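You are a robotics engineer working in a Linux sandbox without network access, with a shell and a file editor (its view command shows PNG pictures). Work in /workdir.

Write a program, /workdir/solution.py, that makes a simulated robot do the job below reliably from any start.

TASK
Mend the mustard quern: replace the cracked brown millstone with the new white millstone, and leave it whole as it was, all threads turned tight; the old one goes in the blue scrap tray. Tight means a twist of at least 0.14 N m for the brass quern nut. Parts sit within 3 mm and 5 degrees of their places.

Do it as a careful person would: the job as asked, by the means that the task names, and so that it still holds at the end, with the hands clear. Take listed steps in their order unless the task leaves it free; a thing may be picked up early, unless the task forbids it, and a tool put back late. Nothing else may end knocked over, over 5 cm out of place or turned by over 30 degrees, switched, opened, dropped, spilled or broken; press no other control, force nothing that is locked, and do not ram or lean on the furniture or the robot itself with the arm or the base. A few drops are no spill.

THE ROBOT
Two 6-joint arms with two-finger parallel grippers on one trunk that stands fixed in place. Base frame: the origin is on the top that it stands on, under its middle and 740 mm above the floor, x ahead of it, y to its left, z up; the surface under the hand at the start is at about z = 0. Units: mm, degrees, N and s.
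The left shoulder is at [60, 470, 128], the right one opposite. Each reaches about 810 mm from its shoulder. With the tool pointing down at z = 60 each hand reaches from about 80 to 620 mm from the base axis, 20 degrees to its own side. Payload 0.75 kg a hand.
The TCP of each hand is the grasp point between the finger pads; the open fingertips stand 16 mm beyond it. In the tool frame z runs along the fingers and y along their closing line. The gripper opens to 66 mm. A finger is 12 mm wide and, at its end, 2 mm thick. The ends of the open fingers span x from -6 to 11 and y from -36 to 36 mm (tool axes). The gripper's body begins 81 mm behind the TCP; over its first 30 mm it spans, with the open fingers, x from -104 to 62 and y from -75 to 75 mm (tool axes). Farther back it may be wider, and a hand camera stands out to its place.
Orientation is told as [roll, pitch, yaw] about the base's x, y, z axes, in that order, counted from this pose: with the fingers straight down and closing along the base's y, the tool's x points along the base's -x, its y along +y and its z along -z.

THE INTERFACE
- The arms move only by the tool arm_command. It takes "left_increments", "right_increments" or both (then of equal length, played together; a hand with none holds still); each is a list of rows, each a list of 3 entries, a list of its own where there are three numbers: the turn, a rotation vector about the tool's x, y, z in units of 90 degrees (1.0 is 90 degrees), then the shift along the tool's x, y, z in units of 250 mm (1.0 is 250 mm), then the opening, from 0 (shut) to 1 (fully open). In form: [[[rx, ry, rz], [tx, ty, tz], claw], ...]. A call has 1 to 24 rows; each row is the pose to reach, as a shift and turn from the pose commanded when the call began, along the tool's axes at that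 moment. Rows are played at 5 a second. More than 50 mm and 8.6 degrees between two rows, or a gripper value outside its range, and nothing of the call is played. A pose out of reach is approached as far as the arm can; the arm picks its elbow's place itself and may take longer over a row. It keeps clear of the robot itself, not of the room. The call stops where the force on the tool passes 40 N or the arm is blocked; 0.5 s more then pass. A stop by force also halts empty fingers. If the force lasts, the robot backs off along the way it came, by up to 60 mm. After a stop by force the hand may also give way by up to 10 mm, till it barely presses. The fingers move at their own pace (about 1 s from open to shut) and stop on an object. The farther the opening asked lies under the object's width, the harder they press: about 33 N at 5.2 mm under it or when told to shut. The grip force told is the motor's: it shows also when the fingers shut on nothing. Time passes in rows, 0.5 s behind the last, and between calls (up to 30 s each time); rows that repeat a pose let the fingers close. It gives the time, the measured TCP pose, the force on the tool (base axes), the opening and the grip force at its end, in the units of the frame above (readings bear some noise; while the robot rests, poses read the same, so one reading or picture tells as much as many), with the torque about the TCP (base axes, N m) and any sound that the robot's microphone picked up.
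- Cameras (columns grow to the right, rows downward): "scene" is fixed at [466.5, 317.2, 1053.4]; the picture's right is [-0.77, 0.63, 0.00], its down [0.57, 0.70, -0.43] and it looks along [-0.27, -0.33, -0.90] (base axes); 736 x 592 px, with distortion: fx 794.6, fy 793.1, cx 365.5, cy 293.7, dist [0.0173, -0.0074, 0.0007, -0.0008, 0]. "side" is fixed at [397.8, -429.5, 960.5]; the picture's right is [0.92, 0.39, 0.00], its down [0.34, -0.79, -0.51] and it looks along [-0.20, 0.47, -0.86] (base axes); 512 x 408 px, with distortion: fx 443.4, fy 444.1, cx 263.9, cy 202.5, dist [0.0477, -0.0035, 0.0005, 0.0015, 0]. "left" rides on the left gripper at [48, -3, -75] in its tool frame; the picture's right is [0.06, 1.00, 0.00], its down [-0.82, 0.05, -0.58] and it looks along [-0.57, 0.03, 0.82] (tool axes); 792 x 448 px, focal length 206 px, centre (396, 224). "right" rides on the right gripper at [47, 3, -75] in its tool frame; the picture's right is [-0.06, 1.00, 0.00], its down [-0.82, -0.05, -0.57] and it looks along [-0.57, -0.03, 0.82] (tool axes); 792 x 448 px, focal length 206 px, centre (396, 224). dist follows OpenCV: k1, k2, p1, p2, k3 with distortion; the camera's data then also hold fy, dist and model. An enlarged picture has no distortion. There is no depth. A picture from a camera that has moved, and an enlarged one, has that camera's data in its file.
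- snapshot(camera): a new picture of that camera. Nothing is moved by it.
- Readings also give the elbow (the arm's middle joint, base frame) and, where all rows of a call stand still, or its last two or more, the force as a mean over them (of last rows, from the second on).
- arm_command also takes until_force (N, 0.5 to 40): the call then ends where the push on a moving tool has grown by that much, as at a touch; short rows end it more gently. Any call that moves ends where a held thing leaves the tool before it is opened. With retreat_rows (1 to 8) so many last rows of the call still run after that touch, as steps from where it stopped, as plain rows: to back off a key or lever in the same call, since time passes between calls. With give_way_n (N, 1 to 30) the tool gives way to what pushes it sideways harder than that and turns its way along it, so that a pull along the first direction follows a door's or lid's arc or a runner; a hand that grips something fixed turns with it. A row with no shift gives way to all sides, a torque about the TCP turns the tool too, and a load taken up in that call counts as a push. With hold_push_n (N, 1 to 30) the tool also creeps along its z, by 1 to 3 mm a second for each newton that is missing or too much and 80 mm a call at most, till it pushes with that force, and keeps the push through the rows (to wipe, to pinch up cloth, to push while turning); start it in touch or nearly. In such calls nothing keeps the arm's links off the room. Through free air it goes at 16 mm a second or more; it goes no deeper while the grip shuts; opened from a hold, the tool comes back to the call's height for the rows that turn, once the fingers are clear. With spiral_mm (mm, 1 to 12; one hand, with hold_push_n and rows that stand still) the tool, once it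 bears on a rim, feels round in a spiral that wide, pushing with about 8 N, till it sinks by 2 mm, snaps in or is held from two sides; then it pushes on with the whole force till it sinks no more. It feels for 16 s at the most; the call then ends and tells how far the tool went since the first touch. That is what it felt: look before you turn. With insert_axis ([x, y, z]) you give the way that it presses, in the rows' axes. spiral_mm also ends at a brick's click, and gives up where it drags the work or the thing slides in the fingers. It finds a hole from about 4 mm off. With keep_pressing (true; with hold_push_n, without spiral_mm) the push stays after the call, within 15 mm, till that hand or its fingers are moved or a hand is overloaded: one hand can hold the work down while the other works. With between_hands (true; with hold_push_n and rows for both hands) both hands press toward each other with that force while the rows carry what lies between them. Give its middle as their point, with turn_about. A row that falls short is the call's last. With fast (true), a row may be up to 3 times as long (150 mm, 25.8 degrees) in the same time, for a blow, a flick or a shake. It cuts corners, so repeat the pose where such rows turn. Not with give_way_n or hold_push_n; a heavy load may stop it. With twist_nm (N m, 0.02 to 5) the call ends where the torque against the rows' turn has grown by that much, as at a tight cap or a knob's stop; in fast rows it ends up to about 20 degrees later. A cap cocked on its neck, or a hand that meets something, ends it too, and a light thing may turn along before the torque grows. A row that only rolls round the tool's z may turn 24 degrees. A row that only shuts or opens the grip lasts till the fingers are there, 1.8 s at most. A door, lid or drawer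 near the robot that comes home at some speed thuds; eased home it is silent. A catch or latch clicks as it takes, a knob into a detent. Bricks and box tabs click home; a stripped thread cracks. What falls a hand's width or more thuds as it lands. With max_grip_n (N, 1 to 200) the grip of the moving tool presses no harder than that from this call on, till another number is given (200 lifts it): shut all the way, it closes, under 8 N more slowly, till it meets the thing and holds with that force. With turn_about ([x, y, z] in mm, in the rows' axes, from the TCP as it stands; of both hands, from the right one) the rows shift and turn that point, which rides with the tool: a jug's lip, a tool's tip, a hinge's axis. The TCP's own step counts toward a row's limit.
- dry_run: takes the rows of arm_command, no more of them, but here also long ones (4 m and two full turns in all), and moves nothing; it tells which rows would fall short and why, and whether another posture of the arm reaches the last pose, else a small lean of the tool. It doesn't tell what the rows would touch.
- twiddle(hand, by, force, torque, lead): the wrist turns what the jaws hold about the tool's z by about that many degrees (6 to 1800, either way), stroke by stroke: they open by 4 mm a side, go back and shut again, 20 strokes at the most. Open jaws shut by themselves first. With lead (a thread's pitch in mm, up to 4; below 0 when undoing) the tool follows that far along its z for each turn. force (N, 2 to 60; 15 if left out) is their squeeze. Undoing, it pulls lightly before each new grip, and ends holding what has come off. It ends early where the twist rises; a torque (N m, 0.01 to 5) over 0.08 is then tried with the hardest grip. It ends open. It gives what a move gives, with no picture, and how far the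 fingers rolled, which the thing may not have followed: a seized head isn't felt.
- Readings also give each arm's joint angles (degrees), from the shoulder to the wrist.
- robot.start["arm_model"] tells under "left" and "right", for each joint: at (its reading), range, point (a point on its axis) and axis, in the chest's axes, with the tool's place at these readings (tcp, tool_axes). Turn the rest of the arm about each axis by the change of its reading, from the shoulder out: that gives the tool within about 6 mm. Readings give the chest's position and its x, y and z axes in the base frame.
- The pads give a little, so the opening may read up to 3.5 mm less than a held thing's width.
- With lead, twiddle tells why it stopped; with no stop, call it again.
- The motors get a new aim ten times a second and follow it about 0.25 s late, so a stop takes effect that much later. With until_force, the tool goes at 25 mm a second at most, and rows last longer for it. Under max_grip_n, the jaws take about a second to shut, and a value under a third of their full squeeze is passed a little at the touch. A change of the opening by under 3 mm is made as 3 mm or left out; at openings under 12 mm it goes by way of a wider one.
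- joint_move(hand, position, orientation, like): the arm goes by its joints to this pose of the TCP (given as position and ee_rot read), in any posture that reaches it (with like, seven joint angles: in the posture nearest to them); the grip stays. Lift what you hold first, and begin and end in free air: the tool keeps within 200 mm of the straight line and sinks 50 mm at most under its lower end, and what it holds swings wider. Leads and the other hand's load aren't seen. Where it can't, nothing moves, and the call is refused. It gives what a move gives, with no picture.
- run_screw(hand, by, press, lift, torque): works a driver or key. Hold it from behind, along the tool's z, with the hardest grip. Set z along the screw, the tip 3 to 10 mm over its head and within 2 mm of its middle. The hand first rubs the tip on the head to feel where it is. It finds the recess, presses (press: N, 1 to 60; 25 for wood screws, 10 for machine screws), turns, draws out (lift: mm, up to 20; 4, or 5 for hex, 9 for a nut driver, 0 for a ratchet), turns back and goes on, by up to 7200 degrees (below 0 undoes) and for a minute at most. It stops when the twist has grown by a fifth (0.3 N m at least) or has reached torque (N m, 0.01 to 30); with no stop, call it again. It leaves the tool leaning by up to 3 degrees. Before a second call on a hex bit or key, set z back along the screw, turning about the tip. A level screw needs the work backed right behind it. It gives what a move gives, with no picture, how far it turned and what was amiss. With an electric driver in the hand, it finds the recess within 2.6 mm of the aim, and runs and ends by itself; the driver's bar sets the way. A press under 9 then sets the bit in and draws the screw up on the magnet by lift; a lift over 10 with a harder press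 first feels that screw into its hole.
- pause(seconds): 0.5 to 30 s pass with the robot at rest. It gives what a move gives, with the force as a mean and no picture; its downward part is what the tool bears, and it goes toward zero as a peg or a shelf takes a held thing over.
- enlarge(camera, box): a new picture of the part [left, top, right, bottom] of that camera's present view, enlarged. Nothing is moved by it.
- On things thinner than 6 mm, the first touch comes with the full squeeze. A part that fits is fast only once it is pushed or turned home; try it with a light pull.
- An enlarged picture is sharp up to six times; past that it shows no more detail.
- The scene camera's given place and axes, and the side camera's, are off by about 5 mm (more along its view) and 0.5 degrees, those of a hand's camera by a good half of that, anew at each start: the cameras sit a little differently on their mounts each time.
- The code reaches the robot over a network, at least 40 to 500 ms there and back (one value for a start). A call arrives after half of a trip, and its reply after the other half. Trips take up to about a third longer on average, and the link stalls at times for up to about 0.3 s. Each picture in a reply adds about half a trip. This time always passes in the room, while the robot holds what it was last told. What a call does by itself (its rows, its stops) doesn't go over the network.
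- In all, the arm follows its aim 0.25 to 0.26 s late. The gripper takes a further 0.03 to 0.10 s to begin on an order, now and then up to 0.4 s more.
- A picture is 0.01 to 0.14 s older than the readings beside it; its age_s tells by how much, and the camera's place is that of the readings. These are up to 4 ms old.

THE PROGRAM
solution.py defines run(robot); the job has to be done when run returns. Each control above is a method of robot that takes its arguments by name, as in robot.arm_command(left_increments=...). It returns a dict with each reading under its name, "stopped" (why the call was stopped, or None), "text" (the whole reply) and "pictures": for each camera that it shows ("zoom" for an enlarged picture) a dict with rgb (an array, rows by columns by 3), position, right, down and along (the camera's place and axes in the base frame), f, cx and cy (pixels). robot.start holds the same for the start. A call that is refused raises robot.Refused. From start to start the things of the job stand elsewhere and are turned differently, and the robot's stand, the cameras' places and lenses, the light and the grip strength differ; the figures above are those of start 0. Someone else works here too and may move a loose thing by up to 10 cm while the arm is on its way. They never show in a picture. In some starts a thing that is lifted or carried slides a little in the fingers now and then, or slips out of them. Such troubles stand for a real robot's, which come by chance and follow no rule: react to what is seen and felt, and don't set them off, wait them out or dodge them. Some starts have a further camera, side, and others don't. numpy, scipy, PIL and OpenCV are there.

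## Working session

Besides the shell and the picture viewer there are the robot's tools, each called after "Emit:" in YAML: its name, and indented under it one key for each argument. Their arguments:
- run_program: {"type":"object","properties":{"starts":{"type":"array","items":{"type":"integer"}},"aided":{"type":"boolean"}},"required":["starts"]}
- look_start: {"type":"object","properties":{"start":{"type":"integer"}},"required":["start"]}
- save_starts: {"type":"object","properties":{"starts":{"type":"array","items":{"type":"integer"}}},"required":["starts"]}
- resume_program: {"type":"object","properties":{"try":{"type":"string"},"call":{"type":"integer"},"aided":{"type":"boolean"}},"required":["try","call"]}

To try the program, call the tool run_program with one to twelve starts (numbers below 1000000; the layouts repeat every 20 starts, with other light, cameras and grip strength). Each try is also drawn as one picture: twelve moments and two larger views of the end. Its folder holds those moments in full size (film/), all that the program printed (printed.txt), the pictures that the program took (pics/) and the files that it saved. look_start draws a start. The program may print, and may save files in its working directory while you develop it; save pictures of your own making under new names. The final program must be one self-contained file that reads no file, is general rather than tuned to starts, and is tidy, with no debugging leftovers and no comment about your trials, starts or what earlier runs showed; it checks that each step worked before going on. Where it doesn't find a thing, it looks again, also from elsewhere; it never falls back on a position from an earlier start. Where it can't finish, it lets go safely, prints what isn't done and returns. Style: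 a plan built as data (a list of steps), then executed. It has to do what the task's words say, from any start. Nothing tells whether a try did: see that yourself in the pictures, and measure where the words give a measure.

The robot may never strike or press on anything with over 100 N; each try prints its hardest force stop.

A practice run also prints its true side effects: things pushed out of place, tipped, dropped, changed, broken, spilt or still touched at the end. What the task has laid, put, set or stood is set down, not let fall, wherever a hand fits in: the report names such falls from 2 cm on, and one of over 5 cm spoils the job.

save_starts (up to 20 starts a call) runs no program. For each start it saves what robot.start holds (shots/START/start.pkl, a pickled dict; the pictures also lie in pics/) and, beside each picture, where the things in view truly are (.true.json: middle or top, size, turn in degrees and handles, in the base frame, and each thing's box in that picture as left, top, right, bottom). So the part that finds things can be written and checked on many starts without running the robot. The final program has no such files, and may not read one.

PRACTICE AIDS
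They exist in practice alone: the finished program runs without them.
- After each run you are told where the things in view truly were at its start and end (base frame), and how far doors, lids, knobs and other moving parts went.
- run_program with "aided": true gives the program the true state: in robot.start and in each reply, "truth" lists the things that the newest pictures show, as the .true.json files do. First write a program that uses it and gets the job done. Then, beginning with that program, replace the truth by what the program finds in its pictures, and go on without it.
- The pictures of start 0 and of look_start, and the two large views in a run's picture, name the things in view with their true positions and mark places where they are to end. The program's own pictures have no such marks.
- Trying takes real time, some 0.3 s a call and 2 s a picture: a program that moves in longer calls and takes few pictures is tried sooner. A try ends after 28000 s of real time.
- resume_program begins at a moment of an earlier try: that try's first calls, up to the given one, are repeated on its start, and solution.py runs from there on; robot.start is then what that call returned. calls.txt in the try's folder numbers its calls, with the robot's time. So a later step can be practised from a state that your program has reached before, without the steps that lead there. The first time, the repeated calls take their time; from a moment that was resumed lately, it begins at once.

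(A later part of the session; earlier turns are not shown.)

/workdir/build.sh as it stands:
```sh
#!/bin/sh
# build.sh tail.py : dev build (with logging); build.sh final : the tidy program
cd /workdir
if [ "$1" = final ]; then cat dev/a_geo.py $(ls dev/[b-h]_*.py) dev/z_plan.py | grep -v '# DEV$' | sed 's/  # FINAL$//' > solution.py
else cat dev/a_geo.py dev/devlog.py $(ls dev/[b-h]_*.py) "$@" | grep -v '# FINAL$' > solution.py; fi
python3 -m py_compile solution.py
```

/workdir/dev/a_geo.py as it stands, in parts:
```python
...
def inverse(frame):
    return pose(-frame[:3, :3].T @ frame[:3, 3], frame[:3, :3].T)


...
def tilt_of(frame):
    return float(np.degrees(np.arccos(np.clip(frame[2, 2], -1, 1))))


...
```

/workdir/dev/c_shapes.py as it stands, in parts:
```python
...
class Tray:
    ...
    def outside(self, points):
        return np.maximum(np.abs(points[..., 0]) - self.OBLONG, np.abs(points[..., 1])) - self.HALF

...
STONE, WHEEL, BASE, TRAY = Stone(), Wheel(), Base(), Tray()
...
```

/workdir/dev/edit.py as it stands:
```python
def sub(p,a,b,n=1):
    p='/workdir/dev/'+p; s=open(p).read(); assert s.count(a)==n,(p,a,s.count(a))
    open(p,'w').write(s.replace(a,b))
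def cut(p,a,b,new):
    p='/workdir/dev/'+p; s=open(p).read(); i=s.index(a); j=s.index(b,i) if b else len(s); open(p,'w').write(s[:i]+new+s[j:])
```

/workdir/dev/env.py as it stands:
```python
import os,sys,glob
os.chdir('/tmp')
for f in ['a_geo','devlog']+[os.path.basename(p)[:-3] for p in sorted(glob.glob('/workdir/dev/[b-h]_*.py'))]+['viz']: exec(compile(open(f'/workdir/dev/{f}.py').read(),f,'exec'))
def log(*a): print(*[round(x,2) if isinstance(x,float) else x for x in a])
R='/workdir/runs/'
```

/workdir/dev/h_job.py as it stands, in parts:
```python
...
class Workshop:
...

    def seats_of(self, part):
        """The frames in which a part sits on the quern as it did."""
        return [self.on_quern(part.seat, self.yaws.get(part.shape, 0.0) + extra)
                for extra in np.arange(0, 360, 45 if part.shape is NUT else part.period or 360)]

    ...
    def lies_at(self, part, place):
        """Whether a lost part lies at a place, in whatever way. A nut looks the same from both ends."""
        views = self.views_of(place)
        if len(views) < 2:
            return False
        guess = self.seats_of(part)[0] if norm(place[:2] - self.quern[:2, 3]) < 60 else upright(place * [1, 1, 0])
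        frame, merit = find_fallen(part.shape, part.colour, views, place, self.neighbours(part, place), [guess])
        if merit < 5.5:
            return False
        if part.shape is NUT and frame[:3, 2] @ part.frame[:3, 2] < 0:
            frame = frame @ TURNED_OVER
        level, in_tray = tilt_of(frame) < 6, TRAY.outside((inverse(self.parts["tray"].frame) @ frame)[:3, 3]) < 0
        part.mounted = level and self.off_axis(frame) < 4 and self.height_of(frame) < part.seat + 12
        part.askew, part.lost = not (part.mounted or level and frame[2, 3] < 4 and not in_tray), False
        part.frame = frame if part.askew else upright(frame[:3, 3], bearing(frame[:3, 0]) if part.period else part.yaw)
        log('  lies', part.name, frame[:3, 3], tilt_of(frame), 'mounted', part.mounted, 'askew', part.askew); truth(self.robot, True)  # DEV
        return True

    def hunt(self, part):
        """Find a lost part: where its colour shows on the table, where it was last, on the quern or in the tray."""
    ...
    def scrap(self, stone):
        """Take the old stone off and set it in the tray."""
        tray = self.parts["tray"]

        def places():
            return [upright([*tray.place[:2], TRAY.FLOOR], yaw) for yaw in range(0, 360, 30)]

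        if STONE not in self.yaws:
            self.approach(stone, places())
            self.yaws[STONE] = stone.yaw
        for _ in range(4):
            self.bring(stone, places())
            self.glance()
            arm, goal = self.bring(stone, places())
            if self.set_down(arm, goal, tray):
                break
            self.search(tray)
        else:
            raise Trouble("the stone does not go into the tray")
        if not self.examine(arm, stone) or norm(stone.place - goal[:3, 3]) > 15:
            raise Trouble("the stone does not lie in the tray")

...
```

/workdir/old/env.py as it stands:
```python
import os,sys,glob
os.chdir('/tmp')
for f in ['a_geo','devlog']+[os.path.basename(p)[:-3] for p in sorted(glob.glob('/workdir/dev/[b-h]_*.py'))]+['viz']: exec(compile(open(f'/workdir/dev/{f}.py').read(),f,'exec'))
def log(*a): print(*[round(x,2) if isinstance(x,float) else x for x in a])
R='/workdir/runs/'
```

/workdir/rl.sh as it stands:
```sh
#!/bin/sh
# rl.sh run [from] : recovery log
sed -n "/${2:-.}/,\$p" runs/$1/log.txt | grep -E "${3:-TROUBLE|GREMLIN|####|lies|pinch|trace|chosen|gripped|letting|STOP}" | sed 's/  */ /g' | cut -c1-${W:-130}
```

Emit:
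resume_program:
  try: "041_start147"
  call: 168
  aided: true

```text
start 147: the program ran to its end; ended at 4736 s after 1204 calls; force stops 0; side effects: quern old was dropped, not set down; picture: runs/056_start147/film.png
truly, at the start (base frame, mm): new white millstone middle [167.0, -207.0, 21.0], turned -41.0 degrees; yellow stone cover middle [132.0, 30.0, 73.0], turned 90.0 degrees; red hand wheel middle [132.0, 31.0, 122.0], turned 90.0 degrees; brass quern nut middle [132.0, 30.0, 133.0], turned 90.0 degrees; cracked brown millstone middle [132.0, 30.0, 69.0], turned 90.0 degrees; quern scrap top [72.0, 237.0, 4.0], turned 101.0 degrees; blue scrap tray middle [72.0, 237.0, 15.0], turned 101.0 degrees
truly, at the end (base frame, mm): new white millstone middle [167.0, -207.0, 21.0], turned -41.0 degrees; yellow stone cover middle [264.0, 262.0, 38.0], turned 60.0 degrees; red hand wheel middle [365.0, 64.0, 32.0], turned -1.0 degrees; brass quern nut middle [265.0, 161.0, 7.0], turned -42.0 degrees; cracked brown millstone middle [-290.0, 326.0, 50.0], turned 151.0 degrees; quern scrap top [55.0, 283.0, 4.0], turned 87.0 degrees; blue scrap tray middle [55.0, 283.0, 15.0], turned 87.0 degrees
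put the cracked millstone in the scrap tray: the cracked millstone is nowhere to be seen
put the cracked millstone in the scrap tray: the cracked millstone is nowhere to be seen
put the cracked millstone in the scrap tray: the cracked millstone is nowhere to be seen
put the cracked millstone in the scrap tray: the cracked millstone is nowhere to be seen
put the cracked millstone in the scrap tray: the cracked millstone is nowhere to be seen
put the cracked millstone in the scrap tray: the cracked millstone is nowhere to be seen
put the cracked millstone in the scrap tray: the cracked millstone is nowhere to be seen
put the cracked millstone in the scrap tray: the cracked millstone is nowhere to be seen
put the cracked millstone in the scrap tray: the cracked millstone is nowhere to be seen
put the cracked millstone in the scrap tray: the cracked millstone is nowhere to be seen
Not done: put the cracked millstone in the scrap tray; put the white millstone on; put the cover back; put the hand wheel back; start the nut on its thread; turn the nut tight; take the hands away
```

Emit:
resume_program:
  try: "041_start151"
  call: 166
  aided: true

```text
start 151: the program ran to its end; ended at 848 s after 179 calls; force stops 0; side effects: quern old was dropped, not set down; picture: runs/057_start151/film.png
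truly, at the start (base frame, mm): new white millstone middle [212.0, 221.0, 21.0], turned -50.0 degrees; yellow stone cover middle [268.0, -80.0, 73.0], turned -90.0 degrees; red hand wheel middle [268.0, -81.0, 122.0], turned -90.0 degrees; brass quern nut middle [268.0, -80.0, 133.0], turned -90.0 degrees; cracked brown millstone middle [268.0, -80.0, 69.0], turned -90.0 degrees; quern scrap top [230.0, -239.0, 4.0], turned -95.0 degrees; blue scrap tray middle [230.0, -239.0, 15.0], turned -95.0 degrees; quern leaflet middle [565.0, -31.0, 133.0], turned -76.0 degrees
truly, at the end (base frame, mm): new white millstone middle [212.0, 221.0, 21.0], turned -50.0 degrees; yellow stone cover middle [1.0, -243.0, 38.0], turned -60.0 degrees; red hand wheel middle [423.0, -344.0, 32.0], turned -180.0 degrees; brass quern nut middle [407.0, -202.0, 7.0], turned 119.0 degrees; cracked brown millstone middle [241.0, -283.0, 25.0], turned 53.0 degrees; quern scrap top [228.0, -256.0, 4.0], turned -98.0 degrees; blue scrap tray middle [228.0, -256.0, 15.0], turned -98.0 degrees
put the cracked millstone in the scrap tray: no hand can get at the cracked millstone
put the cracked millstone in the scrap tray: no hand can get at the cracked millstone
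put the cracked millstone in the scrap tray: no hand can get at the cracked millstone
put the cracked millstone in the scrap tray: no hand can get at the cracked millstone
put the cracked millstone in the scrap tray: no hand can get at the cracked millstone
put the cracked millstone in the scrap tray: no hand can get at the cracked millstone
put the cracked millstone in the scrap tray: no hand can get at the cracked millstone
put the cracked millstone in the scrap tray: no hand can get at the cracked millstone
put the cracked millstone in the scrap tray: no hand can get at the cracked millstone
put the cracked millstone in the scrap tray: no hand can get at the cracked millstone
Not done: put the cracked millstone in the scrap tray; put the white millstone on; put the cover back; put the hand wheel back; start the nut on its thread; turn the nut tight; take the hands away
```

```bash
cd /workdir; ./rl.sh 057_start151 | head -12; grep -E "fallen|merit|spot" runs/057_start151/log.txt | head -20 | cut -c1-200; ls runs/057_start151/*.pkl | grep state | head -3
```

```text
##### put the cracked millstone in the scrap tray
 trace [ 242. -328. 15.]
 lies cracked millstone [ 238.42 -280.98 44.16] 178.66 mounted False askew True
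!!! TROUBLE no hand can get at the cracked millstone 
 trace [ 242. -328. 15.]
 lies cracked millstone [ 238.41 -281.02 44.25] 178.57 mounted False askew True
!!! TROUBLE no hand can get at the cracked millstone 
 trace None
 lies cracked millstone [ 238.42 -281.19 44.08] 178.53 mounted False askew True
!!! TROUBLE no hand can get at the cracked millstone 
 trace None
 lies cracked millstone [ 238.4 -281.17 44.17] 178.67 mounted False askew True
  spot brass nut [ 403.83 -199.47    0.  ] 0.0 0.91
  spot hand wheel [ 420.24 -340.6     0.  ] 0.0 0.87
  spot cover [   0.63 -241.51    0.  ] 0.0 1.0
  spot white millstone [209.97 220.63   0.  ] 0.0 1.0
  spot scrap tray [ 225.1  -253.47    0.  ] 0.0 0.6
    fallen? [ 238. -281.   23.] t179 merit 9.3 share 0.87
    fallen? [ 238. -281.   23.] t179 merit 8.5 share 0.84
    fallen? [ 238. -281.   22.] t175 merit 4.1 share 0.70
    fallen? [ 241. -280.   26.] t152 merit 0.3 share 0.56
  spot brass nut [ 403.69 -199.28    0.  ] 0.0 0.9
  spot hand wheel [ 420.24 -340.6     0.  ] 0.0 0.87
  spot cover [   0.68 -241.63    0.  ] 0.0 1.0
  spot white millstone [210.13 220.67   0.  ] 0.0 1.0
  spot scrap tray [ 225.1  -253.75    0.  ] 0.0 0.6
    fallen? [ 238. -281.   23.] t179 merit 8.9 share 0.86
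    fallen? [ 239. -281.   23.] t177 merit 7.3 share 0.80
    fallen? [ 238. -281.   23.] t174 merit 4.0 share 0.69
    fallen? [ 242. -280.   26.] t149 merit -0.5 share 0.53
  spot brass nut [ 403.69 -199.28    0.  ] 0.0 0.9
  spot hand wheel [ 420.24 -340.6     0.  ] 0.0 0.87
runs/057_start151/state_c180.pkl
runs/057_start151/state_c199.pkl
runs/057_start151/state_c217.pkl
```

View /workdir/runs/056_start147/film.png

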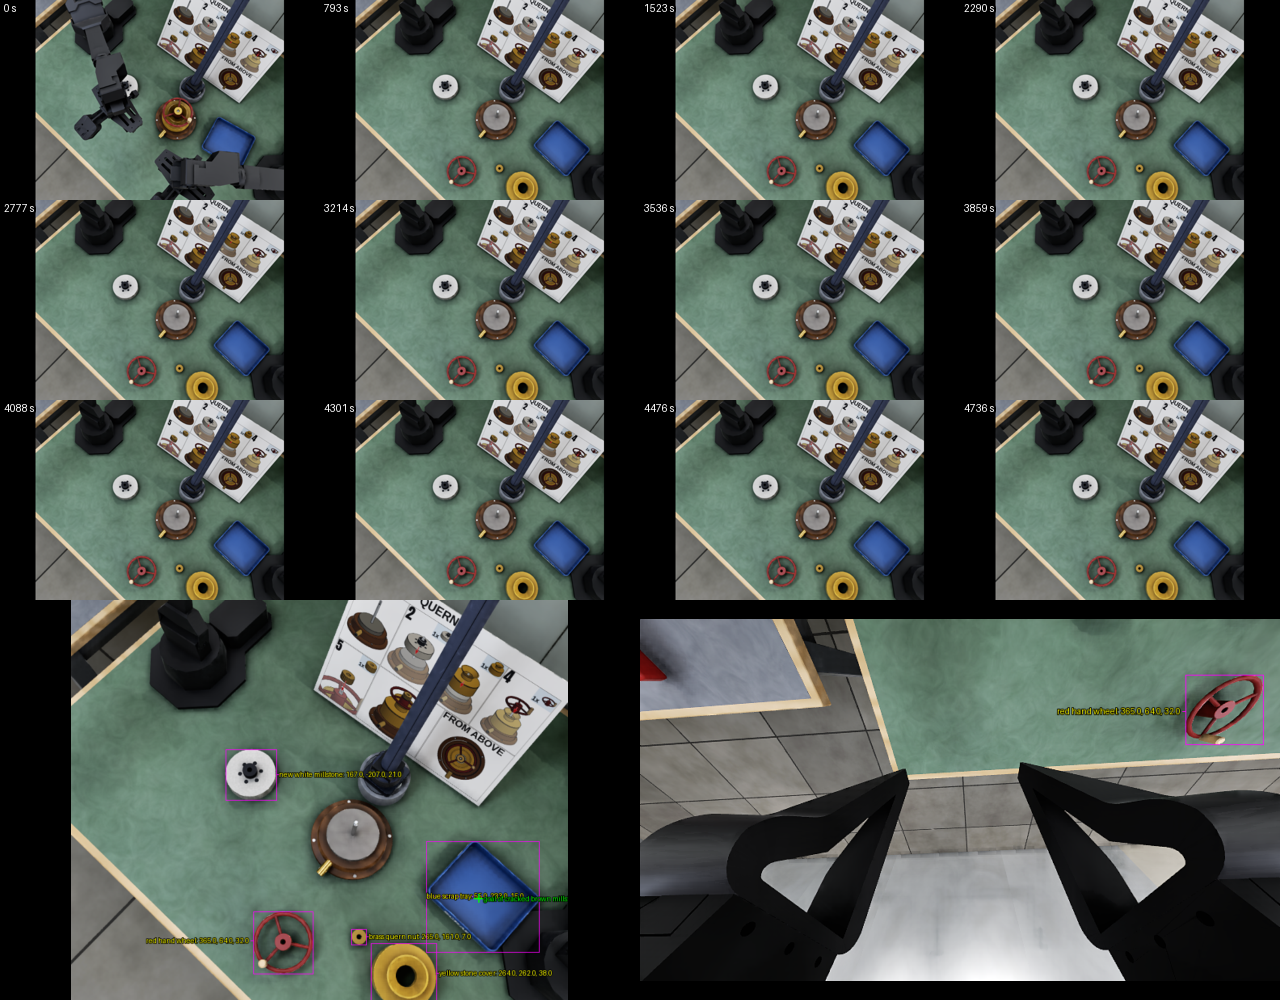

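```bash
cd /workdir; cat > /tmp/e.py <<'EOF'
exec(open('/workdir/dev/edit.py').read())
sub('h_job.py', """    def seats_of(self, part):""", """    def in_tray(self, frame):
        return TRAY.outside((inverse(self.parts["tray"].frame) @ frame)[:3, 3]) < 0

    def seats_of(self, part):""")
sub('h_job.py', """        level, in_tray = tilt_of(frame) < 6, TRAY.outside((inverse(self.parts["tray"].frame) @ frame)[:3, 3]) < 0
""", """        level = tilt_of(frame) < 6
""")
sub('h_job.py', "frame[2, 3] < 4 and not in_tray), False", "frame[2, 3] < 4 and not self.in_tray(frame)), False")
sub('h_job.py', '''        """Take the old stone off and set it in the tray."""
        tray = self.parts["tray"]
''', '''        """Take the old stone off and set it in the tray. If it has fallen into that with its hub down, it stays so."""
        tray = self.parts["tray"]
        if stone.lost:
            self.hunt(stone)
        if stone.askew and tilt_of(stone.frame) > 120 and self.in_tray(stone.frame):
            return
''')
EOF
python3 /tmp/e.py; ./build.sh dev/z_plan.py; grep -n "def outside" -A8 dev/c_shapes.py
```

```text
122:    def outside(self, points):
123-        return np.maximum(np.abs(points[..., 0]) - self.OBLONG, np.abs(points[..., 1])) - self.HALF
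124-
125-    def contains(self, points):
126-        out = self.outside(points)
127-        return (out < -0.5) & (points[..., 2] < np.where(out > -self.WALL, self.height - 1, self.FLOOR))
128-
129-    def outlines(self, eye):
130-        curves = []
```

Emit:
run_program:
  starts: [324,325,326,327,328,329,330,331,332,333,334,335]
  aided: true

```text
start 324: the program ran to its end; ended at 720 s after 290 calls; force stops 0; side effects: none; picture: runs/058_start324/film.png
truly, at the start (base frame, mm): new white millstone middle [35.0, -167.0, 21.0], turned 101.0 degrees; yellow stone cover middle [182.0, -70.0, 73.0], turned 90.0 degrees; red hand wheel middle [182.0, -69.0, 122.0], turned 90.0 degrees; brass quern nut middle [182.0, -70.0, 133.0], turned 90.0 degrees; cracked brown millstone middle [182.0, -70.0, 69.0], turned 90.0 degrees; quern scrap top [248.0, 138.0, 4.0], turned 91.0 degrees
truly, at the end (base frame, mm): new white millstone middle [183.0, -70.0, 69.0], turned 91.0 degrees; yellow stone cover middle [182.0, -71.0, 73.0], turned 90.0 degrees; red hand wheel middle [182.0, -69.0, 122.0], turned 89.0 degrees; brass quern nut middle [182.0, -70.0, 133.0], turned 105.0 degrees; cracked brown millstone middle [247.0, 138.0, 25.0], turned 120.0 degrees; quern scrap top [248.0, 137.0, 4.0], turned 92.0 degrees; blue scrap tray middle [248.0, 137.0, 15.0], turned 92.0 degrees
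The quern is mended.

start 325: the program ran to its end; ended at 916 s after 417 calls; force stops 0; side effects: none; picture: runs/058_start325/film.png
truly, at the start (base frame, mm): new white millstone middle [7.0, -184.0, 21.0], turned 152.0 degrees; yellow stone cover middle [132.0, -20.0, 73.0], turned 90.0 degrees; red hand wheel middle [132.0, -19.0, 122.0], turned 90.0 degrees; brass quern nut middle [132.0, -20.0, 133.0], turned 90.0 degrees; cracked brown millstone middle [132.0, -20.0, 69.0], turned 90.0 degrees; quern scrap top [246.0, 202.0, 4.0], turned 95.0 degrees; blue scrap tray middle [246.0, 202.0, 15.0], turned 95.0 degrees
truly, at the end (base frame, mm): new white millstone middle [131.0, -20.0, 69.0], turned 149.0 degrees; yellow stone cover middle [132.0, -19.0, 73.0], turned 90.0 degrees; red hand wheel middle [132.0, -19.0, 122.0], turned 92.0 degrees; brass quern nut middle [132.0, -20.0, 133.0], turned -115.0 degrees; cracked brown millstone middle [246.0, 202.0, 25.0], turned 60.0 degrees; quern scrap top [246.0, 202.0, 4.0], turned 95.0 degrees; blue scrap tray middle [246.0, 202.0, 15.0], turned 95.0 degrees
The quern is mended.

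start 326: the program ran to its end; ended at 1131 s after 540 calls; force stops 0; side effects: none; picture: runs/058_start326/film.png
truly, at the start (base frame, mm): new white millstone middle [126.0, -197.0, 21.0], turned 79.0 degrees; yellow stone cover middle [132.0, 30.0, 73.0], turned 90.0 degrees; red hand wheel middle [132.0, 31.0, 122.0], turned 90.0 degrees; brass quern nut middle [132.0, 30.0, 133.0], turned 90.0 degrees; cracked brown millstone middle [132.0, 30.0, 69.0], turned 90.0 degrees; quern scrap top [83.0, 235.0, 4.0], turned 87.0 degrees; blue scrap tray middle [83.0, 235.0, 15.0], turned 87.0 degrees
truly, at the end (base frame, mm): new white millstone middle [132.0, 31.0, 69.0], turned 89.0 degrees; yellow stone cover middle [132.0, 31.0, 73.0], turned 81.0 degrees; red hand wheel middle [132.0, 31.0, 122.0], turned 91.0 degrees; brass quern nut middle [132.0, 30.0, 133.0], turned -61.0 degrees; cracked brown millstone middle [83.0, 233.0, 25.0], turned 30.0 degrees; quern scrap top [83.0, 235.0, 4.0], turned 87.0 degrees; blue scrap tray middle [83.0, 235.0, 15.0], turned 87.0 degrees
unscrew the nut: the brass nut slipped out of the fingers
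put the white millstone on: the white millstone did not go on
put the white millstone on: the white millstone did not go on
put the white millstone on: the white millstone did not go on
put the white millstone on: the white millstone did not go on
put the white millstone on: the white millstone did not go on
put the white millstone on: the white millstone slipped out of the fingers
put the cover back: the fingers missed the cover
The quern is mended.

start 327: the program ran to its end; ended at 1275 s after 501 calls; force stops 0; side effects: none; picture: runs/058_start327/film.png
truly, at the start (base frame, mm): new white millstone middle [167.0, -207.0, 21.0], turned -41.0 degrees; yellow stone cover middle [132.0, 30.0, 73.0], turned 90.0 degrees; red hand wheel middle [132.0, 31.0, 122.0], turned 90.0 degrees; brass quern nut middle [132.0, 30.0, 133.0], turned 90.0 degrees; cracked brown millstone middle [132.0, 30.0, 69.0], turned 90.0 degrees; quern scrap top [72.0, 237.0, 4.0], turned 101.0 degrees; blue scrap tray middle [72.0, 237.0, 15.0], turned 101.0 degrees
truly, at the end (base frame, mm): new white millstone middle [132.0, 30.0, 69.0], turned -90.0 degrees; yellow stone cover middle [392.0, 164.0, 38.0], turned 91.0 degrees; red hand wheel middle [307.0, 309.0, 32.0], turned 151.0 degrees; brass quern nut middle [271.0, 166.0, 7.0], turned -30.0 degrees; cracked brown millstone middle [76.0, 235.0, 25.0], turned 31.0 degrees; quern scrap top [72.0, 237.0, 4.0], turned 101.0 degrees
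put the cover back: the fingers missed the cover
put the cover back: the fingers missed the cover
put the cover back: the fingers missed the cover
put the cover back: the fingers missed the cover
put the cover back: the fingers missed the cover
put the cover back: the fingers missed the cover
put the cover back: the fingers missed the cover
put the cover back: the fingers missed the cover
put the cover back: the fingers missed the cover
put the cover back: the fingers missed the cover
Not done: put the cover back; put the hand wheel back; start the nut on its thread; turn the nut tight; take the hands away

start 328: the program ran to its end; ended at 816 s after 353 calls; force stops 0; side effects: none; picture: runs/058_start328/film.png
truly, at the start (base frame, mm): new white millstone middle [308.0, 224.0, 21.0], turned -36.0 degrees; yellow stone cover middle [168.0, 20.0, 73.0], turned -90.0 degrees; red hand wheel middle [168.0, 19.0, 122.0], turned -90.0 degrees; brass quern nut middle [168.0, 20.0, 133.0], turned -90.0 degrees; cracked brown millstone middle [168.0, 20.0, 69.0], turned -90.0 degrees; quern scrap top [293.0, -185.0, 4.0], turned -76.0 degrees; blue scrap tray middle [293.0, -185.0, 15.0], turned -76.0 degrees; quern leaflet middle [536.0, -33.0, 133.0], turned -100.0 degrees
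truly, at the end (base frame, mm): new white millstone middle [167.0, 20.0, 69.0], turned -30.0 degrees; yellow stone cover middle [167.0, 21.0, 73.0], turned -90.0 degrees; red hand wheel middle [168.0, 18.0, 122.0], turned -90.0 degrees; brass quern nut middle [168.0, 20.0, 133.0], turned -103.0 degrees; cracked brown millstone middle [296.0, -183.0, 25.0], turned -120.0 degrees; quern scrap top [293.0, -184.0, 4.0], turned -76.0 degrees; blue scrap tray middle [293.0, -184.0, 15.0], turned -76.0 degrees
put the hand wheel back: the hand wheel slipped out of the fingers
The quern is mended.

start 329: the program ran to its end; ended at 623 s after 293 calls; force stops 0; side effects: none; picture: runs/058_start329/film.png
truly, at the start (base frame, mm): new white millstone middle [255.0, 183.0, 21.0], turned -106.0 degrees; yellow stone cover middle [218.0, -30.0, 73.0], turned -90.0 degrees; red hand wheel middle [218.0, -31.0, 122.0], turned -90.0 degrees; brass quern nut middle [218.0, -30.0, 133.0], turned -90.0 degrees; cracked brown millstone middle [218.0, -30.0, 69.0], turned -90.0 degrees; quern scrap top [243.0, -224.0, 4.0], turned -109.0 degrees; blue scrap tray middle [243.0, -224.0, 15.0], turned -109.0 degrees; quern leaflet middle [529.0, -40.0, 133.0], turned -70.0 degrees
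truly, at the end (base frame, mm): new white millstone middle [218.0, -31.0, 69.0], turned -89.0 degrees; yellow stone cover middle [217.0, -30.0, 73.0], turned -90.0 degrees; red hand wheel middle [218.0, -31.0, 122.0], turned -91.0 degrees; brass quern nut middle [218.0, -30.0, 133.0], turned -161.0 degrees; cracked brown millstone middle [245.0, -225.0, 25.0], turned -89.0 degrees; quern scrap top [243.0, -224.0, 4.0], turned -109.0 degrees; blue scrap tray middle [243.0, -224.0, 15.0], turned -109.0 degrees
The quern is mended.

start 330: the program ran to its end; ended at 625 s after 293 calls; force stops 0; side effects: none; picture: runs/058_start330/film.png
truly, at the start (base frame, mm): new white millstone middle [164.0, 179.0, 21.0], turned 97.0 degrees; yellow stone cover middle [268.0, 20.0, 73.0], turned -90.0 degrees; red hand wheel middle [268.0, 19.0, 122.0], turned -90.0 degrees; brass quern nut middle [268.0, 20.0, 133.0], turned -90.0 degrees; cracked brown millstone middle [268.0, 20.0, 69.0], turned -90.0 degrees; quern scrap top [278.0, -178.0, 4.0], turned -91.0 degrees; quern leaflet middle [526.0, 138.0, 133.0], turned -102.0 degrees; blue scrap tray middle [278.0, -178.0, 15.0], turned -91.0 degrees
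truly, at the end (base frame, mm): new white millstone middle [268.0, 20.0, 69.0], turned 90.0 degrees; yellow stone cover middle [268.0, 20.0, 73.0], turned -90.0 degrees; red hand wheel middle [267.0, 19.0, 122.0], turned -92.0 degrees; brass quern nut middle [268.0, 20.0, 133.0], turned -22.0 degrees; cracked brown millstone middle [280.0, -178.0, 25.0], turned -89.0 degrees; quern scrap top [278.0, -177.0, 4.0], turned -91.0 degrees; blue scrap tray middle [278.0, -177.0, 15.0], turned -91.0 degrees; quern leaflet middle [526.0, 138.0, 133.0], turned -102.0 degrees
The quern is mended.

start 331: the program ran to its end; ended at 730 s after 299 calls; force stops 0; side effects: none; picture: runs/058_start331/film.png
truly, at the start (base frame, mm): new white millstone middle [212.0, 221.0, 21.0], turned -50.0 degrees; yellow stone cover middle [268.0, -80.0, 73.0], turned -90.0 degrees; red hand wheel middle [268.0, -81.0, 122.0], turned -90.0 degrees; brass quern nut middle [268.0, -80.0, 133.0], turned -90.0 degrees; cracked brown millstone middle [268.0, -80.0, 69.0], turned -90.0 degrees; quern scrap top [230.0, -239.0, 4.0], turned -95.0 degrees; blue scrap tray middle [230.0, -239.0, 15.0], turned -95.0 degrees; quern leaflet middle [565.0, -31.0, 133.0], turned -76.0 degrees
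truly, at the end (base frame, mm): new white millstone middle [267.0, -80.0, 69.0], turned -90.0 degrees; yellow stone cover middle [268.0, -81.0, 73.0], turned -90.0 degrees; red hand wheel middle [268.0, -81.0, 122.0], turned -90.0 degrees; brass quern nut middle [268.0, -80.0, 133.0], turned -32.0 degrees; cracked brown millstone middle [229.0, -240.0, 25.0], turned -119.0 degrees; quern scrap top [230.0, -239.0, 4.0], turned -95.0 degrees; blue scrap tray middle [230.0, -239.0, 15.0], turned -95.0 degrees
The quern is mended.

start 332: the program ran to its end; ended at 740 s after 293 calls; force stops 0; side effects: none; picture: runs/058_start332/film.png
truly, at the start (base frame, mm): new white millstone middle [72.0, -245.0, 21.0], turned 3.0 degrees; yellow stone cover middle [182.0, 30.0, 73.0], turned 90.0 degrees; red hand wheel middle [182.0, 31.0, 122.0], turned 90.0 degrees; brass quern nut middle [182.0, 30.0, 133.0], turned 90.0 degrees; cracked brown millstone middle [182.0, 30.0, 69.0], turned 90.0 degrees; quern scrap top [217.0, 269.0, 4.0], turned 122.0 degrees; blue scrap tray middle [217.0, 269.0, 15.0], turned 122.0 degrees
truly, at the end (base frame, mm): new white millstone middle [182.0, 30.0, 69.0], turned -30.0 degrees; yellow stone cover middle [182.0, 29.0, 73.0], turned 90.0 degrees; red hand wheel middle [182.0, 31.0, 122.0], turned 89.0 degrees; brass quern nut middle [182.0, 30.0, 133.0], turned 149.0 degrees; cracked brown millstone middle [219.0, 268.0, 25.0], turned 90.0 degrees; quern scrap top [217.0, 269.0, 4.0], turned 122.0 degrees; blue scrap tray middle [217.0, 269.0, 15.0], turned 122.0 degrees
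The quern is mended.

start 333: the program ran to its end; ended at 728 s after 371 calls; force stops 0; side effects: none; picture: runs/058_start333/film.png
truly, at the start (base frame, mm): new white millstone middle [306.0, -140.0, 21.0], turned -83.0 degrees; yellow stone cover middle [132.0, 30.0, 73.0], turned 90.0 degrees; red hand wheel middle [132.0, 31.0, 122.0], turned 90.0 degrees; brass quern nut middle [132.0, 30.0, 133.0], turned 90.0 degrees; cracked brown millstone middle [132.0, 30.0, 69.0], turned 90.0 degrees; quern scrap top [61.0, 244.0, 4.0], turned 62.0 degrees; blue scrap tray middle [61.0, 244.0, 15.0], turned 62.0 degrees
truly, at the end (base frame, mm): new white millstone middle [132.0, 30.0, 69.0], turned -96.0 degrees; yellow stone cover middle [132.0, 29.0, 73.0], turned 90.0 degrees; red hand wheel middle [132.0, 32.0, 122.0], turned 90.0 degrees; brass quern nut middle [132.0, 30.0, 133.0], turned -133.0 degrees; cracked brown millstone middle [60.0, 246.0, 25.0], turned 30.0 degrees; quern scrap top [61.0, 244.0, 4.0], turned 62.0 degrees
put the hand wheel back: the hand wheel does not sit as it should
The quern is mended.

start 334: the program ran to its end; ended at 717 s after 298 calls; force stops 0; side effects: none; picture: runs/058_start334/film.png
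truly, at the start (base frame, mm): new white millstone middle [254.0, 104.0, 21.0], turned 120.0 degrees; yellow stone cover middle [268.0, -80.0, 73.0], turned -90.0 degrees; red hand wheel middle [268.0, -81.0, 122.0], turned -90.0 degrees; brass quern nut middle [268.0, -80.0, 133.0], turned -90.0 degrees; cracked brown millstone middle [268.0, -80.0, 69.0], turned -90.0 degrees; quern scrap top [210.0, -274.0, 4.0], turned -95.0 degrees; blue scrap tray middle [210.0, -274.0, 15.0], turned -95.0 degrees; quern leaflet middle [540.0, 14.0, 133.0], turned -80.0 degrees
truly, at the end (base frame, mm): new white millstone middle [268.0, -80.0, 69.0], turned 143.0 degrees; yellow stone cover middle [268.0, -80.0, 73.0], turned -90.0 degrees; red hand wheel middle [268.0, -81.0, 122.0], turned -90.0 degrees; brass quern nut middle [268.0, -80.0, 133.0], turned -34.0 degrees; cracked brown millstone middle [212.0, -274.0, 25.0], turned -90.0 degrees; quern scrap top [210.0, -274.0, 4.0], turned -95.0 degrees; blue scrap tray middle [210.0, -274.0, 15.0], turned -95.0 degrees
The quern is mended.

start 335: the program ran to its end; ended at 714 s after 296 calls; force stops 0; side effects: none; picture: runs/058_start335/film.png
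truly, at the start (base frame, mm): new white millstone middle [249.0, 217.0, 21.0], turned 61.0 degrees; yellow stone cover middle [268.0, -80.0, 73.0], turned -90.0 degrees; red hand wheel middle [268.0, -81.0, 122.0], turned -90.0 degrees; brass quern nut middle [268.0, -80.0, 133.0], turned -90.0 degrees; cracked brown millstone middle [268.0, -80.0, 69.0], turned -90.0 degrees; quern scrap top [219.0, -262.0, 4.0], turned -70.0 degrees; blue scrap tray middle [219.0, -262.0, 15.0], turned -70.0 degrees; quern leaflet middle [504.0, -94.0, 133.0], turned -78.0 degrees
truly, at the end (base frame, mm): new white millstone middle [267.0, -80.0, 69.0], turned 29.0 degrees; yellow stone cover middle [268.0, -79.0, 73.0], turned -90.0 degrees; red hand wheel middle [268.0, -81.0, 122.0], turned -90.0 degrees; brass quern nut middle [268.0, -80.0, 133.0], turned 81.0 degrees; cracked brown millstone middle [220.0, -261.0, 25.0], turned -89.0 degrees; quern scrap top [220.0, -261.0, 4.0], turned -70.0 degrees; blue scrap tray middle [220.0, -261.0, 15.0], turned -70.0 degrees
The quern is mended.
```

```bash
cd /workdir
echo 327; grep -E "^gripped|TROUBLE|#####" runs/058_start327/log.txt | sed 's/  */ /g' | cut -c1-150 | sed -n 5,24p; echo; grep -n "#### put the cover back" -A24 runs/058_start327/log.txt | sed 's/  */ /g' | cut -c1-170; echo 326;  grep -E "^gripped|TROUBLE|#####" runs/058_start326/log.txt | sed 's/  */ /g' | cut -c1-150 | sed -n 5,34p
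```

```text
327
##### take the hand wheel off
gripped 280.5 tool [122.64 24.65 127.77] w 29.5 32.8 F [ 0. -3.5 4.3] [0.1, -0.09, -0.05] 
##### take the cover off
gripped 328.5 tool [126.03 21.17 114.17] w 25.0 0.1 F [-1.3 3.7 10.2] [0.04, -0.07, 0.01] 
##### put the cracked millstone in the scrap tray
gripped 374.7 tool [128.67 22.98 97.82] w 26.6 32.9 F [-1.1 6.1 10.5] [0.06, -0.08, 0.02] 
##### put the white millstone on
gripped 425.2 tool [ 159.38 -209.19 43.13] w 26.6 32.6 F [0.3 2.9 0.3] [-0.05, 0.04, 0.0] 
##### put the cover back
gripped 490.2 tool [382.79 159.31 70.56] w 16.3 0.1 F [ 0.3 0. -0.5] [-0.03, 0.08, 0.01] 
!!! TROUBLE the fingers missed the cover 
gripped 576.5 tool [383.66 158.52 71.88] w 17.8 0.0 F [-1.5 1.1 -1.8] [-0.09, -0.1, 0.03] 
!!! TROUBLE the fingers missed the cover 
gripped 662.5 tool [383.85 158.19 71.05] w 16.9 0.0 F [ 1.1 -1.6 -1.6] [-0.02, 0.04, 0.0] 
!!! TROUBLE the fingers missed the cover 
gripped 748.8 tool [385.51 157.56 72.19] w 18.2 0.0 F [-0.3 0.6 -1.6] [-0.07, -0.05, 0.01] 
!!! TROUBLE the fingers missed the cover 
gripped 835.2 tool [385.79 157.61 72.28] w 18.4 0.1 F [-0.4 1.5 -1. ] [-0.03, 0.01, 0.0] 
!!! TROUBLE the fingers missed the cover 
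gripped 921.8 tool [385.59 156.07 72.38] w 18.4 0.0 F [ 1. -0.6 -1.4] [0.02, 0.06, 0.0] 

352:##### put the cover back
353- route 2 0 (0, 0, 0) 18.0
354- route 0 0 (0, 0, 0) 18.0
355- look left news [ 0.63 -0.09 1.1 0. -0.02 -0.02] 11.24 [170. 0.98 0.3 0.88] rest [ 0.47 -0.06 1.04] [-0.01 -0.05 -0.01]
356- view 54
357- spot cover [382.84 162.36 0. ] 0.0 0.87
358- examine cover [380.72 160.32 -0.89] 0.2 0.0 0.98
359- settle 479.1 [-1.04 0.36 0.08] [-0.13 -0.05 -0.2 ] F [-1.2 1. -1.5] b [-0.01 0.16 -0.14 -0.03 0.04 -0.01]
360- look left news [ 0.47 0.08 0.98 0.04 0.03 -0.02] 8.09 [130. 1. 0.28 0.85] rest [0.28 0.13 0.88] [ 0.03 -0.02 -0.01]
361- view 55
362- reach cover [380.72 160.22 -0.79] 0.94
363- settle 482.2 [-0.83 0.14 1.34] [-0.22 -0.08 0.02] F [-1.4 2.3 -0.7] b [-0. 0.34 -0.29 0.03 0.12 -0.02]
364- settle 483.8 [-0.58 0.54 -1.15] [0.27 0.21 0.13] F [-0.8 0.3 -0.3] b [ 0.01 0.26 -0.28 0. 0.02 0.06]
365- view 56
366- reach cover [380.66 160.07 -0.53] 0.99
367-gripped 490.2 tool [382.79 159.31 70.56] w 16.3 0.1 F [ 0.3 0. -0.5] [-0.03, 0.08, 0.01] 
368- TRUTH NEW 132,30,69 y-90 t0 | COV 389,168,38 y91 t0 | WHL 307,309,32 y151 t0 | NUT 271,166,7 y-30 t0 | OLD 76,235,25 y31 t0 |
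369-!!! TROUBLE the fingers missed the cover 
370- TRUTH NEW 132,30,69 y-90 t0 | COV 390,167,38 y91 t0 | WHL 307,309,32 y151 t0 | NUT 271,166,7 y-30 t0 | OLD 76,235,25 y31 t0 |
371-== STATE c233 call 233
372- route 7 0 (0, 0, 0) 18.0
373- view 57
374- trace [382. 160. 15.]
375- view 58
376- spot brass nut [265.87 157.84 0. ] 0.0 0.89
326
##### lay the nut aside
##### take the hand wheel off
gripped 302.6 tool [123.88 30. 127.04] w 27.6 33.1 F [ 0.4 -2. 1.4] [0.11, 0.01, 0.01] 
##### take the cover off
gripped 341.1 tool [126.65 29.38 108.77] w 24.5 0.1 F [ 0.1 -1. -0.2] [0.14, 0.01, 0.02] 
##### put the cracked millstone in the scrap tray
gripped 379.8 tool [126.64 29.38 93.06] w 26.6 32.7 F [-0.5 -1.9 2.1] [0.29, -0.08, 0.05] 
##### put the white millstone on
gripped 427.6 tool [ 119.23 -198.46 48.3 ] w 26.4 32.9 F [-1.3 -4.4 10.4] [-0.29, -0.02, 0.05] 
!!! TROUBLE the white millstone did not go on 
!!! TROUBLE the white millstone did not go on 
!!! TROUBLE the white millstone did not go on 
!!! TROUBLE the white millstone did not go on 
!!! TROUBLE the white millstone did not go on 
!!! TROUBLE the white millstone slipped out of the fingers 
gripped 706.8 tool [126.25 30.17 92.97] w 26.6 32.8 F [ 0.2 -2.1 -1.1] [0.2, -0.09, 0.0] 
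##### put the cover back
gripped 774.2 tool [301.51 -38.32 73.37] w 20.4 0.0 F [-0.7 -0.3 1.8] [-0.19, -0.07, 0.02] 
!!! TROUBLE the fingers missed the cover 
gripped 858.4 tool [296.41 -41.17 76. ] w 26.9 0.0 F [-0.1 -1.7 -1.1] [0.0, -0.06, 0.0] 
##### put the hand wheel back
gripped 910.4 tool [321.33 239.23 36.4 ] w 27.8 32.7 F [ 1.8 -1. -0.7] [-0.06, -0.03, 0.01] 
##### start the nut on its thread
gripped 953.0 tool [300.87 97.97 19.88] w 25.2 33.1 F [-0.5 0.6 0.1] [0.03, -0.04, -0.01] 
##### turn the nut tight
##### take the hands away
```

```bash
cd /workdir; cat dev/e_arm.py
```

```text
# ---------------------------------------------------------------- one arm

class Trouble(Exception):
    """A step did not work out; it may be tried again."""


class Arm:
    """One arm, commanded in true poses on the table map.

    Its joints are soft. BAND is the lead that each needs to overcome its friction, SAG the lead that holds it up:
    a constant, a part that grows with the lever, and a part that grows with lever and load (all in degrees).
    """

    OPENING = 66.0
    BAND = np.array([0.16, 0.65, 0.37, 0.12, 0.24, 0.14])
    SAG = np.array([[0, 0.35, 0.12, 0, -0.24, 0], [0, -0.67, -0.53, 0, 0, 0], [0, -0.35, -0.3, 0, 0, 0]])

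    def __init__(self, robot, side, table):
        self.robot, self.side, self.table = robot, side, table
        self.sign = 1 if side == "left" else -1
        self.home = pointing_down([330, self.sign * 440, 320])
        self.chain = Chain(robot.start, side)
        self.take(robot.start)
        self.sent = pose(self.read_pose[:3, 3] + 3 * Z, turn(Z * round(robot.start[f"{side}_ee_rot"][2])) @ DOWN)
        self.claw, self.part, self.in_hand, self.span, self.seated = 1.0, None, None, 0.0, 0.7
        self.bias, self.band, self.adrift = np.zeros(6), self.BAND.copy(), False
        self.nominal_mount = inverse(self.read_pose) @ View(robot.start["pictures"][side]).frame
        self.calibration = Calibration(self.chain, self.nominal_mount)
        self.seat_camera(View(robot.start["pictures"][side]))

    # ---- readings

    def take(self, reply):
        self.reply = reply
        axes = Rotation.from_euler("xyz", reply[f"{self.side}_ee_rot"], degrees=True).as_matrix() @ DOWN
        self.read_pose = pose(reply[f"{self.side}_position"], axes)
        angles = np.array(reply[f"{self.side}_joint angles"], float)[JOINTS] * self.chain.sense
        exact = self.chain.invert(self.read_pose, angles)
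        self.angles = angles if exact is None else exact
        self.width = float(reply[f"{self.side}_gripper_width"])
        self.force = np.array(reply[f"{self.side}_contact_force"], float)
        self.torque = np.array(reply[f"{self.side}_ft_torque"], float)
        return reply

    @property
    def tool(self):
        return self.calibration.tool(self.angles, self.load)

    @property
    def held(self):
        return self.tool @ self.in_hand

    @property
    def load(self):
        return self.part.load if self.part else 0.0

    # ---- pictures

    def seat_camera(self, view):
        """Find the hand camera's true seat from the outline of the wide open fingers."""
        view.frame, frame = self.nominal_mount, pose()
        for reach in (7, 3):
            frame, share = fit_outline(Fingers(self.width), frame, [view], [4, 4, 5, 0, 0, 0], reach=reach)
        if share > self.seated:
            self.calibration.mount, self.seated = inverse(frame) @ self.nominal_mount, share
        log('seat', self.side, frame[:3, 3], turn_of(frame), share)  # DEV

    def placed(self, picture):
        view = View(picture)
        angles = self.chain.invert(view.frame @ inverse(self.nominal_mount), self.angles)
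        if angles is not None:
            self.angles, self.read_pose = angles, self.chain.solve(angles)[0]
        view.frame = self.calibration.camera(self.angles, self.load)
        view.clear = Fingers(self.width).free_sight(view, self.tool)
        return view

    def look(self, locate=True):
        """A hand camera picture with its true pose; locating it also improves the calibration."""
        picture = self.robot.snapshot(camera=self.side)["pictures"][self.side]
        if self.seated < 0.95 and self.width > self.OPENING - 1:
            self.seat_camera(View(picture))
        view = self.placed(picture)
        if locate:
            information = self.table.locate(view, 15 if self.calibration.sightings > 1 else 70)
            if information is not None:
                self.calibration.learn(self.angles, self.load, view.frame, information)
                log('  look', self.side, 'news', *self.calibration.news, np.array(self.table.last), 'rest', *self.calibration.rest)  # DEV
            else: log('  look FAILED')  # DEV
            view = self.placed(picture)
        keep_view(view)  # DEV
        return view

    def close_up(self, view, points):
        """An enlarged picture of some points that lie in a view taken from where the hand is."""
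        pixels = view.project(points)
        box = np.clip([pixels.min(0) - 12, pixels.max(0) + 12], 0, view.size).astype(int).ravel().tolist()
        view = self.placed(self.robot.enlarge(camera=self.side, box=box)["pictures"]["zoom"])
        keep_view(view)  # DEV
        return view

    # ---- motion

    def posture(self, goal):
        """The joint readings at which the hand is truly at the goal; None if it is out of reach."""
        wrist = goal[:3, 3] - self.chain.hand * goal[:3, 2] - self.chain.shoulder
        if not 150 < norm(wrist) < self.chain.reach + 25:
            return None
        guess = np.array([bearing(wrist), 15.0, 90.0, 0.0, 80.0, 0.0])
        guess[5] = wrap(guess[0] - bearing(-goal[:3, 0]))
        angles = self.calibration.angles_for(goal, guess, self.load)
        if angles is not None:
            angles[5] = wrap(angles[5])
        return angles if self.chain.allows(angles) else None

    def straight(self, start, goal, angles):
        """Joint readings along a straight line between true poses, as far as the arm gets."""
        shift, vector = gap(start, goal)
        count = int(np.ceil(max(1, norm(shift) / 15, norm(vector) / 10) - 1e-6))
        line = [angles]
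        for share in np.arange(1, count + 1) / count:
            angles = self.calibration.angles_for(between(start, goal, share), angles, self.load)
            if not self.chain.allows(angles):
                return line, False
            line.append(angles)
        return line, True

    def paced(self, line, step):
        """The rows along a line of joint readings, easing in and out."""
        tools = [self.chain.solve(angles)[0] for angles in line]
        gaps = np.array([[norm(part) for part in gap(a, b)] for a, b in zip(tools, tools[1:])])
        way = np.cumsum([0, *np.max(gaps / [step, 7.0] + 1e-6, axis=1)])
        count = int(np.ceil(max(1, 1.5 * way[-1], np.sqrt(gaps[:, 0].sum()) / 1.5)))
        shares = np.arange(1, count + 1) / count
        return [np.array([np.interp(way[-1] * share ** 2 * (3 - 2 * share), way, joint) for joint in np.transpose(line)])
                for share in shares]

    def play(self, poses, claws=None, **options):
        """Send commanded poses as rows. Returns False where the arm stopped or fell short."""
        targets, last = [], self.sent
        for frame, claw in zip(poses, claws or [self.claw] * len(poses)):
            shift, vector = gap(last, frame)
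            rolls = norm(shift) + norm(np.cross(vector, frame[:3, 2])) < 1e-4
            count = int(max(norm(shift) / 48, norm(vector) / (23.5 if rolls else 8.4))) + 1
            targets += [(between(last, frame, (i + 1) / count), claw) for i in range(count)]
            last = frame
        for first in range(0, len(targets), 24):
            batch = targets[first:first + 24]
            steps = [(inverse(self.sent) @ frame, claw) for frame, claw in batch]
            rows = [[(turn_of(step) / 90).tolist(), (step[:3, 3] / 250).tolist(), float(claw)] for step, claw in steps]
            reply = self.take(self.robot.arm_command(**{f"{self.side}_increments": rows}, **options))
            self.sent, self.claw = batch[-1]
            held_truth(self)  # DEV
            if reply["stopped"] or any("out of reach" in key for key in reply):
                tell(self, '  STOP')  # DEV
                self.sent, self.adrift = self.command_for(self.angles), True
                return False
        return True

    def command_for(self, angles, push=0.0):
        """The pose to command so that the joints reach these angles, pushing through their friction."""
        sag = self.SAG[0] + self.chain.levers(angles) * (self.SAG[1] + self.load * self.SAG[2])
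        return self.chain.solve(angles + sag + self.bias + self.band * push)[0]

    def follow(self, legs, step=32.0, learn=True, **options):
        """Run along lines of joint readings. Returns False where the arm was stopped on the way."""
        return self.track([angles for line in legs if len(line) > 1 for angles in self.paced(line, step)], learn, **options)

    def track(self, rows, learn, **options):
        """Run through rows of joint readings.

        Where the hand ends in free air, learn how far the joints fall short or, after a stop, what is commanded.
        """
        furthest, push, poses = self.angles, np.zeros(6), []
        for angles in rows:
            going = np.abs(angles - furthest) > 0.07
            push, furthest = np.where(going, np.sign(angles - furthest), push), np.where(going, angles, furthest)
            poses.append(self.command_for(angles, push))
        if not self.play(poses + [poses[-1]] * 2 + [self.command_for(rows[-1])], **options):
            return False
        keep_joints(self, rows, push, learn)  # DEV
        if learn and self.adrift:
            log('  resync', *gap(self.sent, self.command_for(self.angles)))  # DEV
            self.sent, self.adrift = self.command_for(self.angles), False
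        elif learn:
            short = np.clip(rows[-1] - self.angles, -1.5, 1.5)
            self.bias += 0.5 * short
            self.band = np.clip(self.band + 0.15 * short * push, 0.6 * self.BAND, 3 * self.BAND)
        return True

    def move(self, goal, **options):
        """Move straight to a true pose. Returns False where the arm was stopped on the way."""
        line, reached = self.straight(self.tool, goal, self.angles)
        if not reached:
            raise Trouble(f"the {self.side} arm cannot reach {np.round(goal[:3, 3])}")
        return self.follow([line], **options)

    def settle(self, goal, tolerance=0.9, tries=4, **options):
        """Move to a true pose and correct till the hand is within the tolerance of it."""
        for _ in range(tries):
            if not self.move(goal, **options):
                return False
            shift, vector = gap(goal, self.tool)
            log('    settle', self.reply['time_s'], shift, vector, 'F', self.force, 'b', self.bias)  # DEV
            if norm(shift * [1, 1, 0.6]) < tolerance and norm(vector) < max(0.6, tolerance):
                break
        return True

    def spiral(self, goal, radius):
        """Rub round a true pose in a widening spiral, and come back to it."""
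        shifts = [size * heading(55 * i) for i, size in enumerate([*np.linspace(0.5, radius, 20), 0])]
        rows = [self.calibration.angles_for(moved(goal, shift), self.angles, self.load) for shift in shifts]
        self.track([angles for angles in rows if angles is not None] or [self.angles], False)

    def roll(self, degrees, opening, pace=22.0, **options):
        """Set the fingers, then roll the hand about its own axis: anticlockwise from above for positive degrees."""
        angles = np.linspace(0, degrees, int(abs(degrees) / pace) + 2)
        return self.play([self.sent @ pose(axes=turn(-Z * angle)) for angle in angles],
                         [opening / self.OPENING] * len(angles), **options)

    def grip(self, opening, **options):
        """Open or shut the fingers where the hand is."""
        self.play([self.sent] * 2, [opening / self.OPENING] * 2, **options)
```

```bash
cd /workdir; grep -h -A12 "#### put the cover back" runs/05[08]_*/log.txt > /dev/null; for f in runs/036_*/log.txt runs/05[038]_*/log.txt; do awk -v f=${f:5:12} '/^#####/{s=$0} /^gripped/&&s~/cover/{printf "%s %s ", (n++?"":f), $0~/./?gensub(/.* w ([0-9.]+).*/,"\\1",1):""} END{print ""}' $f 2>/dev/null || break; done | head -50; cat /tmp/v.py 2>/dev/null | head -20
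```

```text
036_start13/ 25.7  27.6 
036_start18/ 24.8  25.1 
036_start29/ 24.5  23.6 
036_start35/ 24.8  25.3 
036_start40/ 25.0  25.6 
036_start41/ 24.8  25.3 
036_start42/ 25.9  25.7 
036_start43/ 25.2  24.8 

036_start46/ 24.4  24.6 
036_start51/ 26.2  25.1 
036_start59/ 24.1  25.1 
050_start300 26.3  25.2 
050_start301 25.1  25.1 
050_start302 25.9  28.5 
050_start303 26.1  27.7 
050_start304 26.4  25.6 
050_start305 24.3  23.6 
050_start306 24.4  27.0 
050_start307 24.8  26.6 
050_start308 24.1  25.8 

050_start310 25.2  26.2 
050_start311 25.6  24.8 
053_start318 25.5  25.8 
053_start320 25.7  25.7 
058_start324 24.8  24.4 
058_start325 25.2  24.1 
058_start326 24.5  20.4  26.9 
058_start327 25.0  16.3  17.8  16.9  18.2  18.4  18.4  18.6  18.5  18.7  18.0 
058_start328 26.0  24.8 
058_start329 25.3  25.3 
058_start330 24.5  24.8 
058_start331 25.2  25.9 
058_start332 24.1  24.1 
058_start333 25.9  26.6 
058_start334 25.8  24.7 
058_start335 24.9  24.4 
exec(open('/workdir/dev/env.py').read())
d=R+sys.argv[1]
ims=[cv2.resize(load_view(d,int(n)).rgb.astype(np.uint8),None,fx=.75,fy=.75,interpolation=cv2.INTER_AREA) for n in sys.argv[2:]]
cv2.imwrite('/tmp/o.png',grid(ims,2)[...,::-1])
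```

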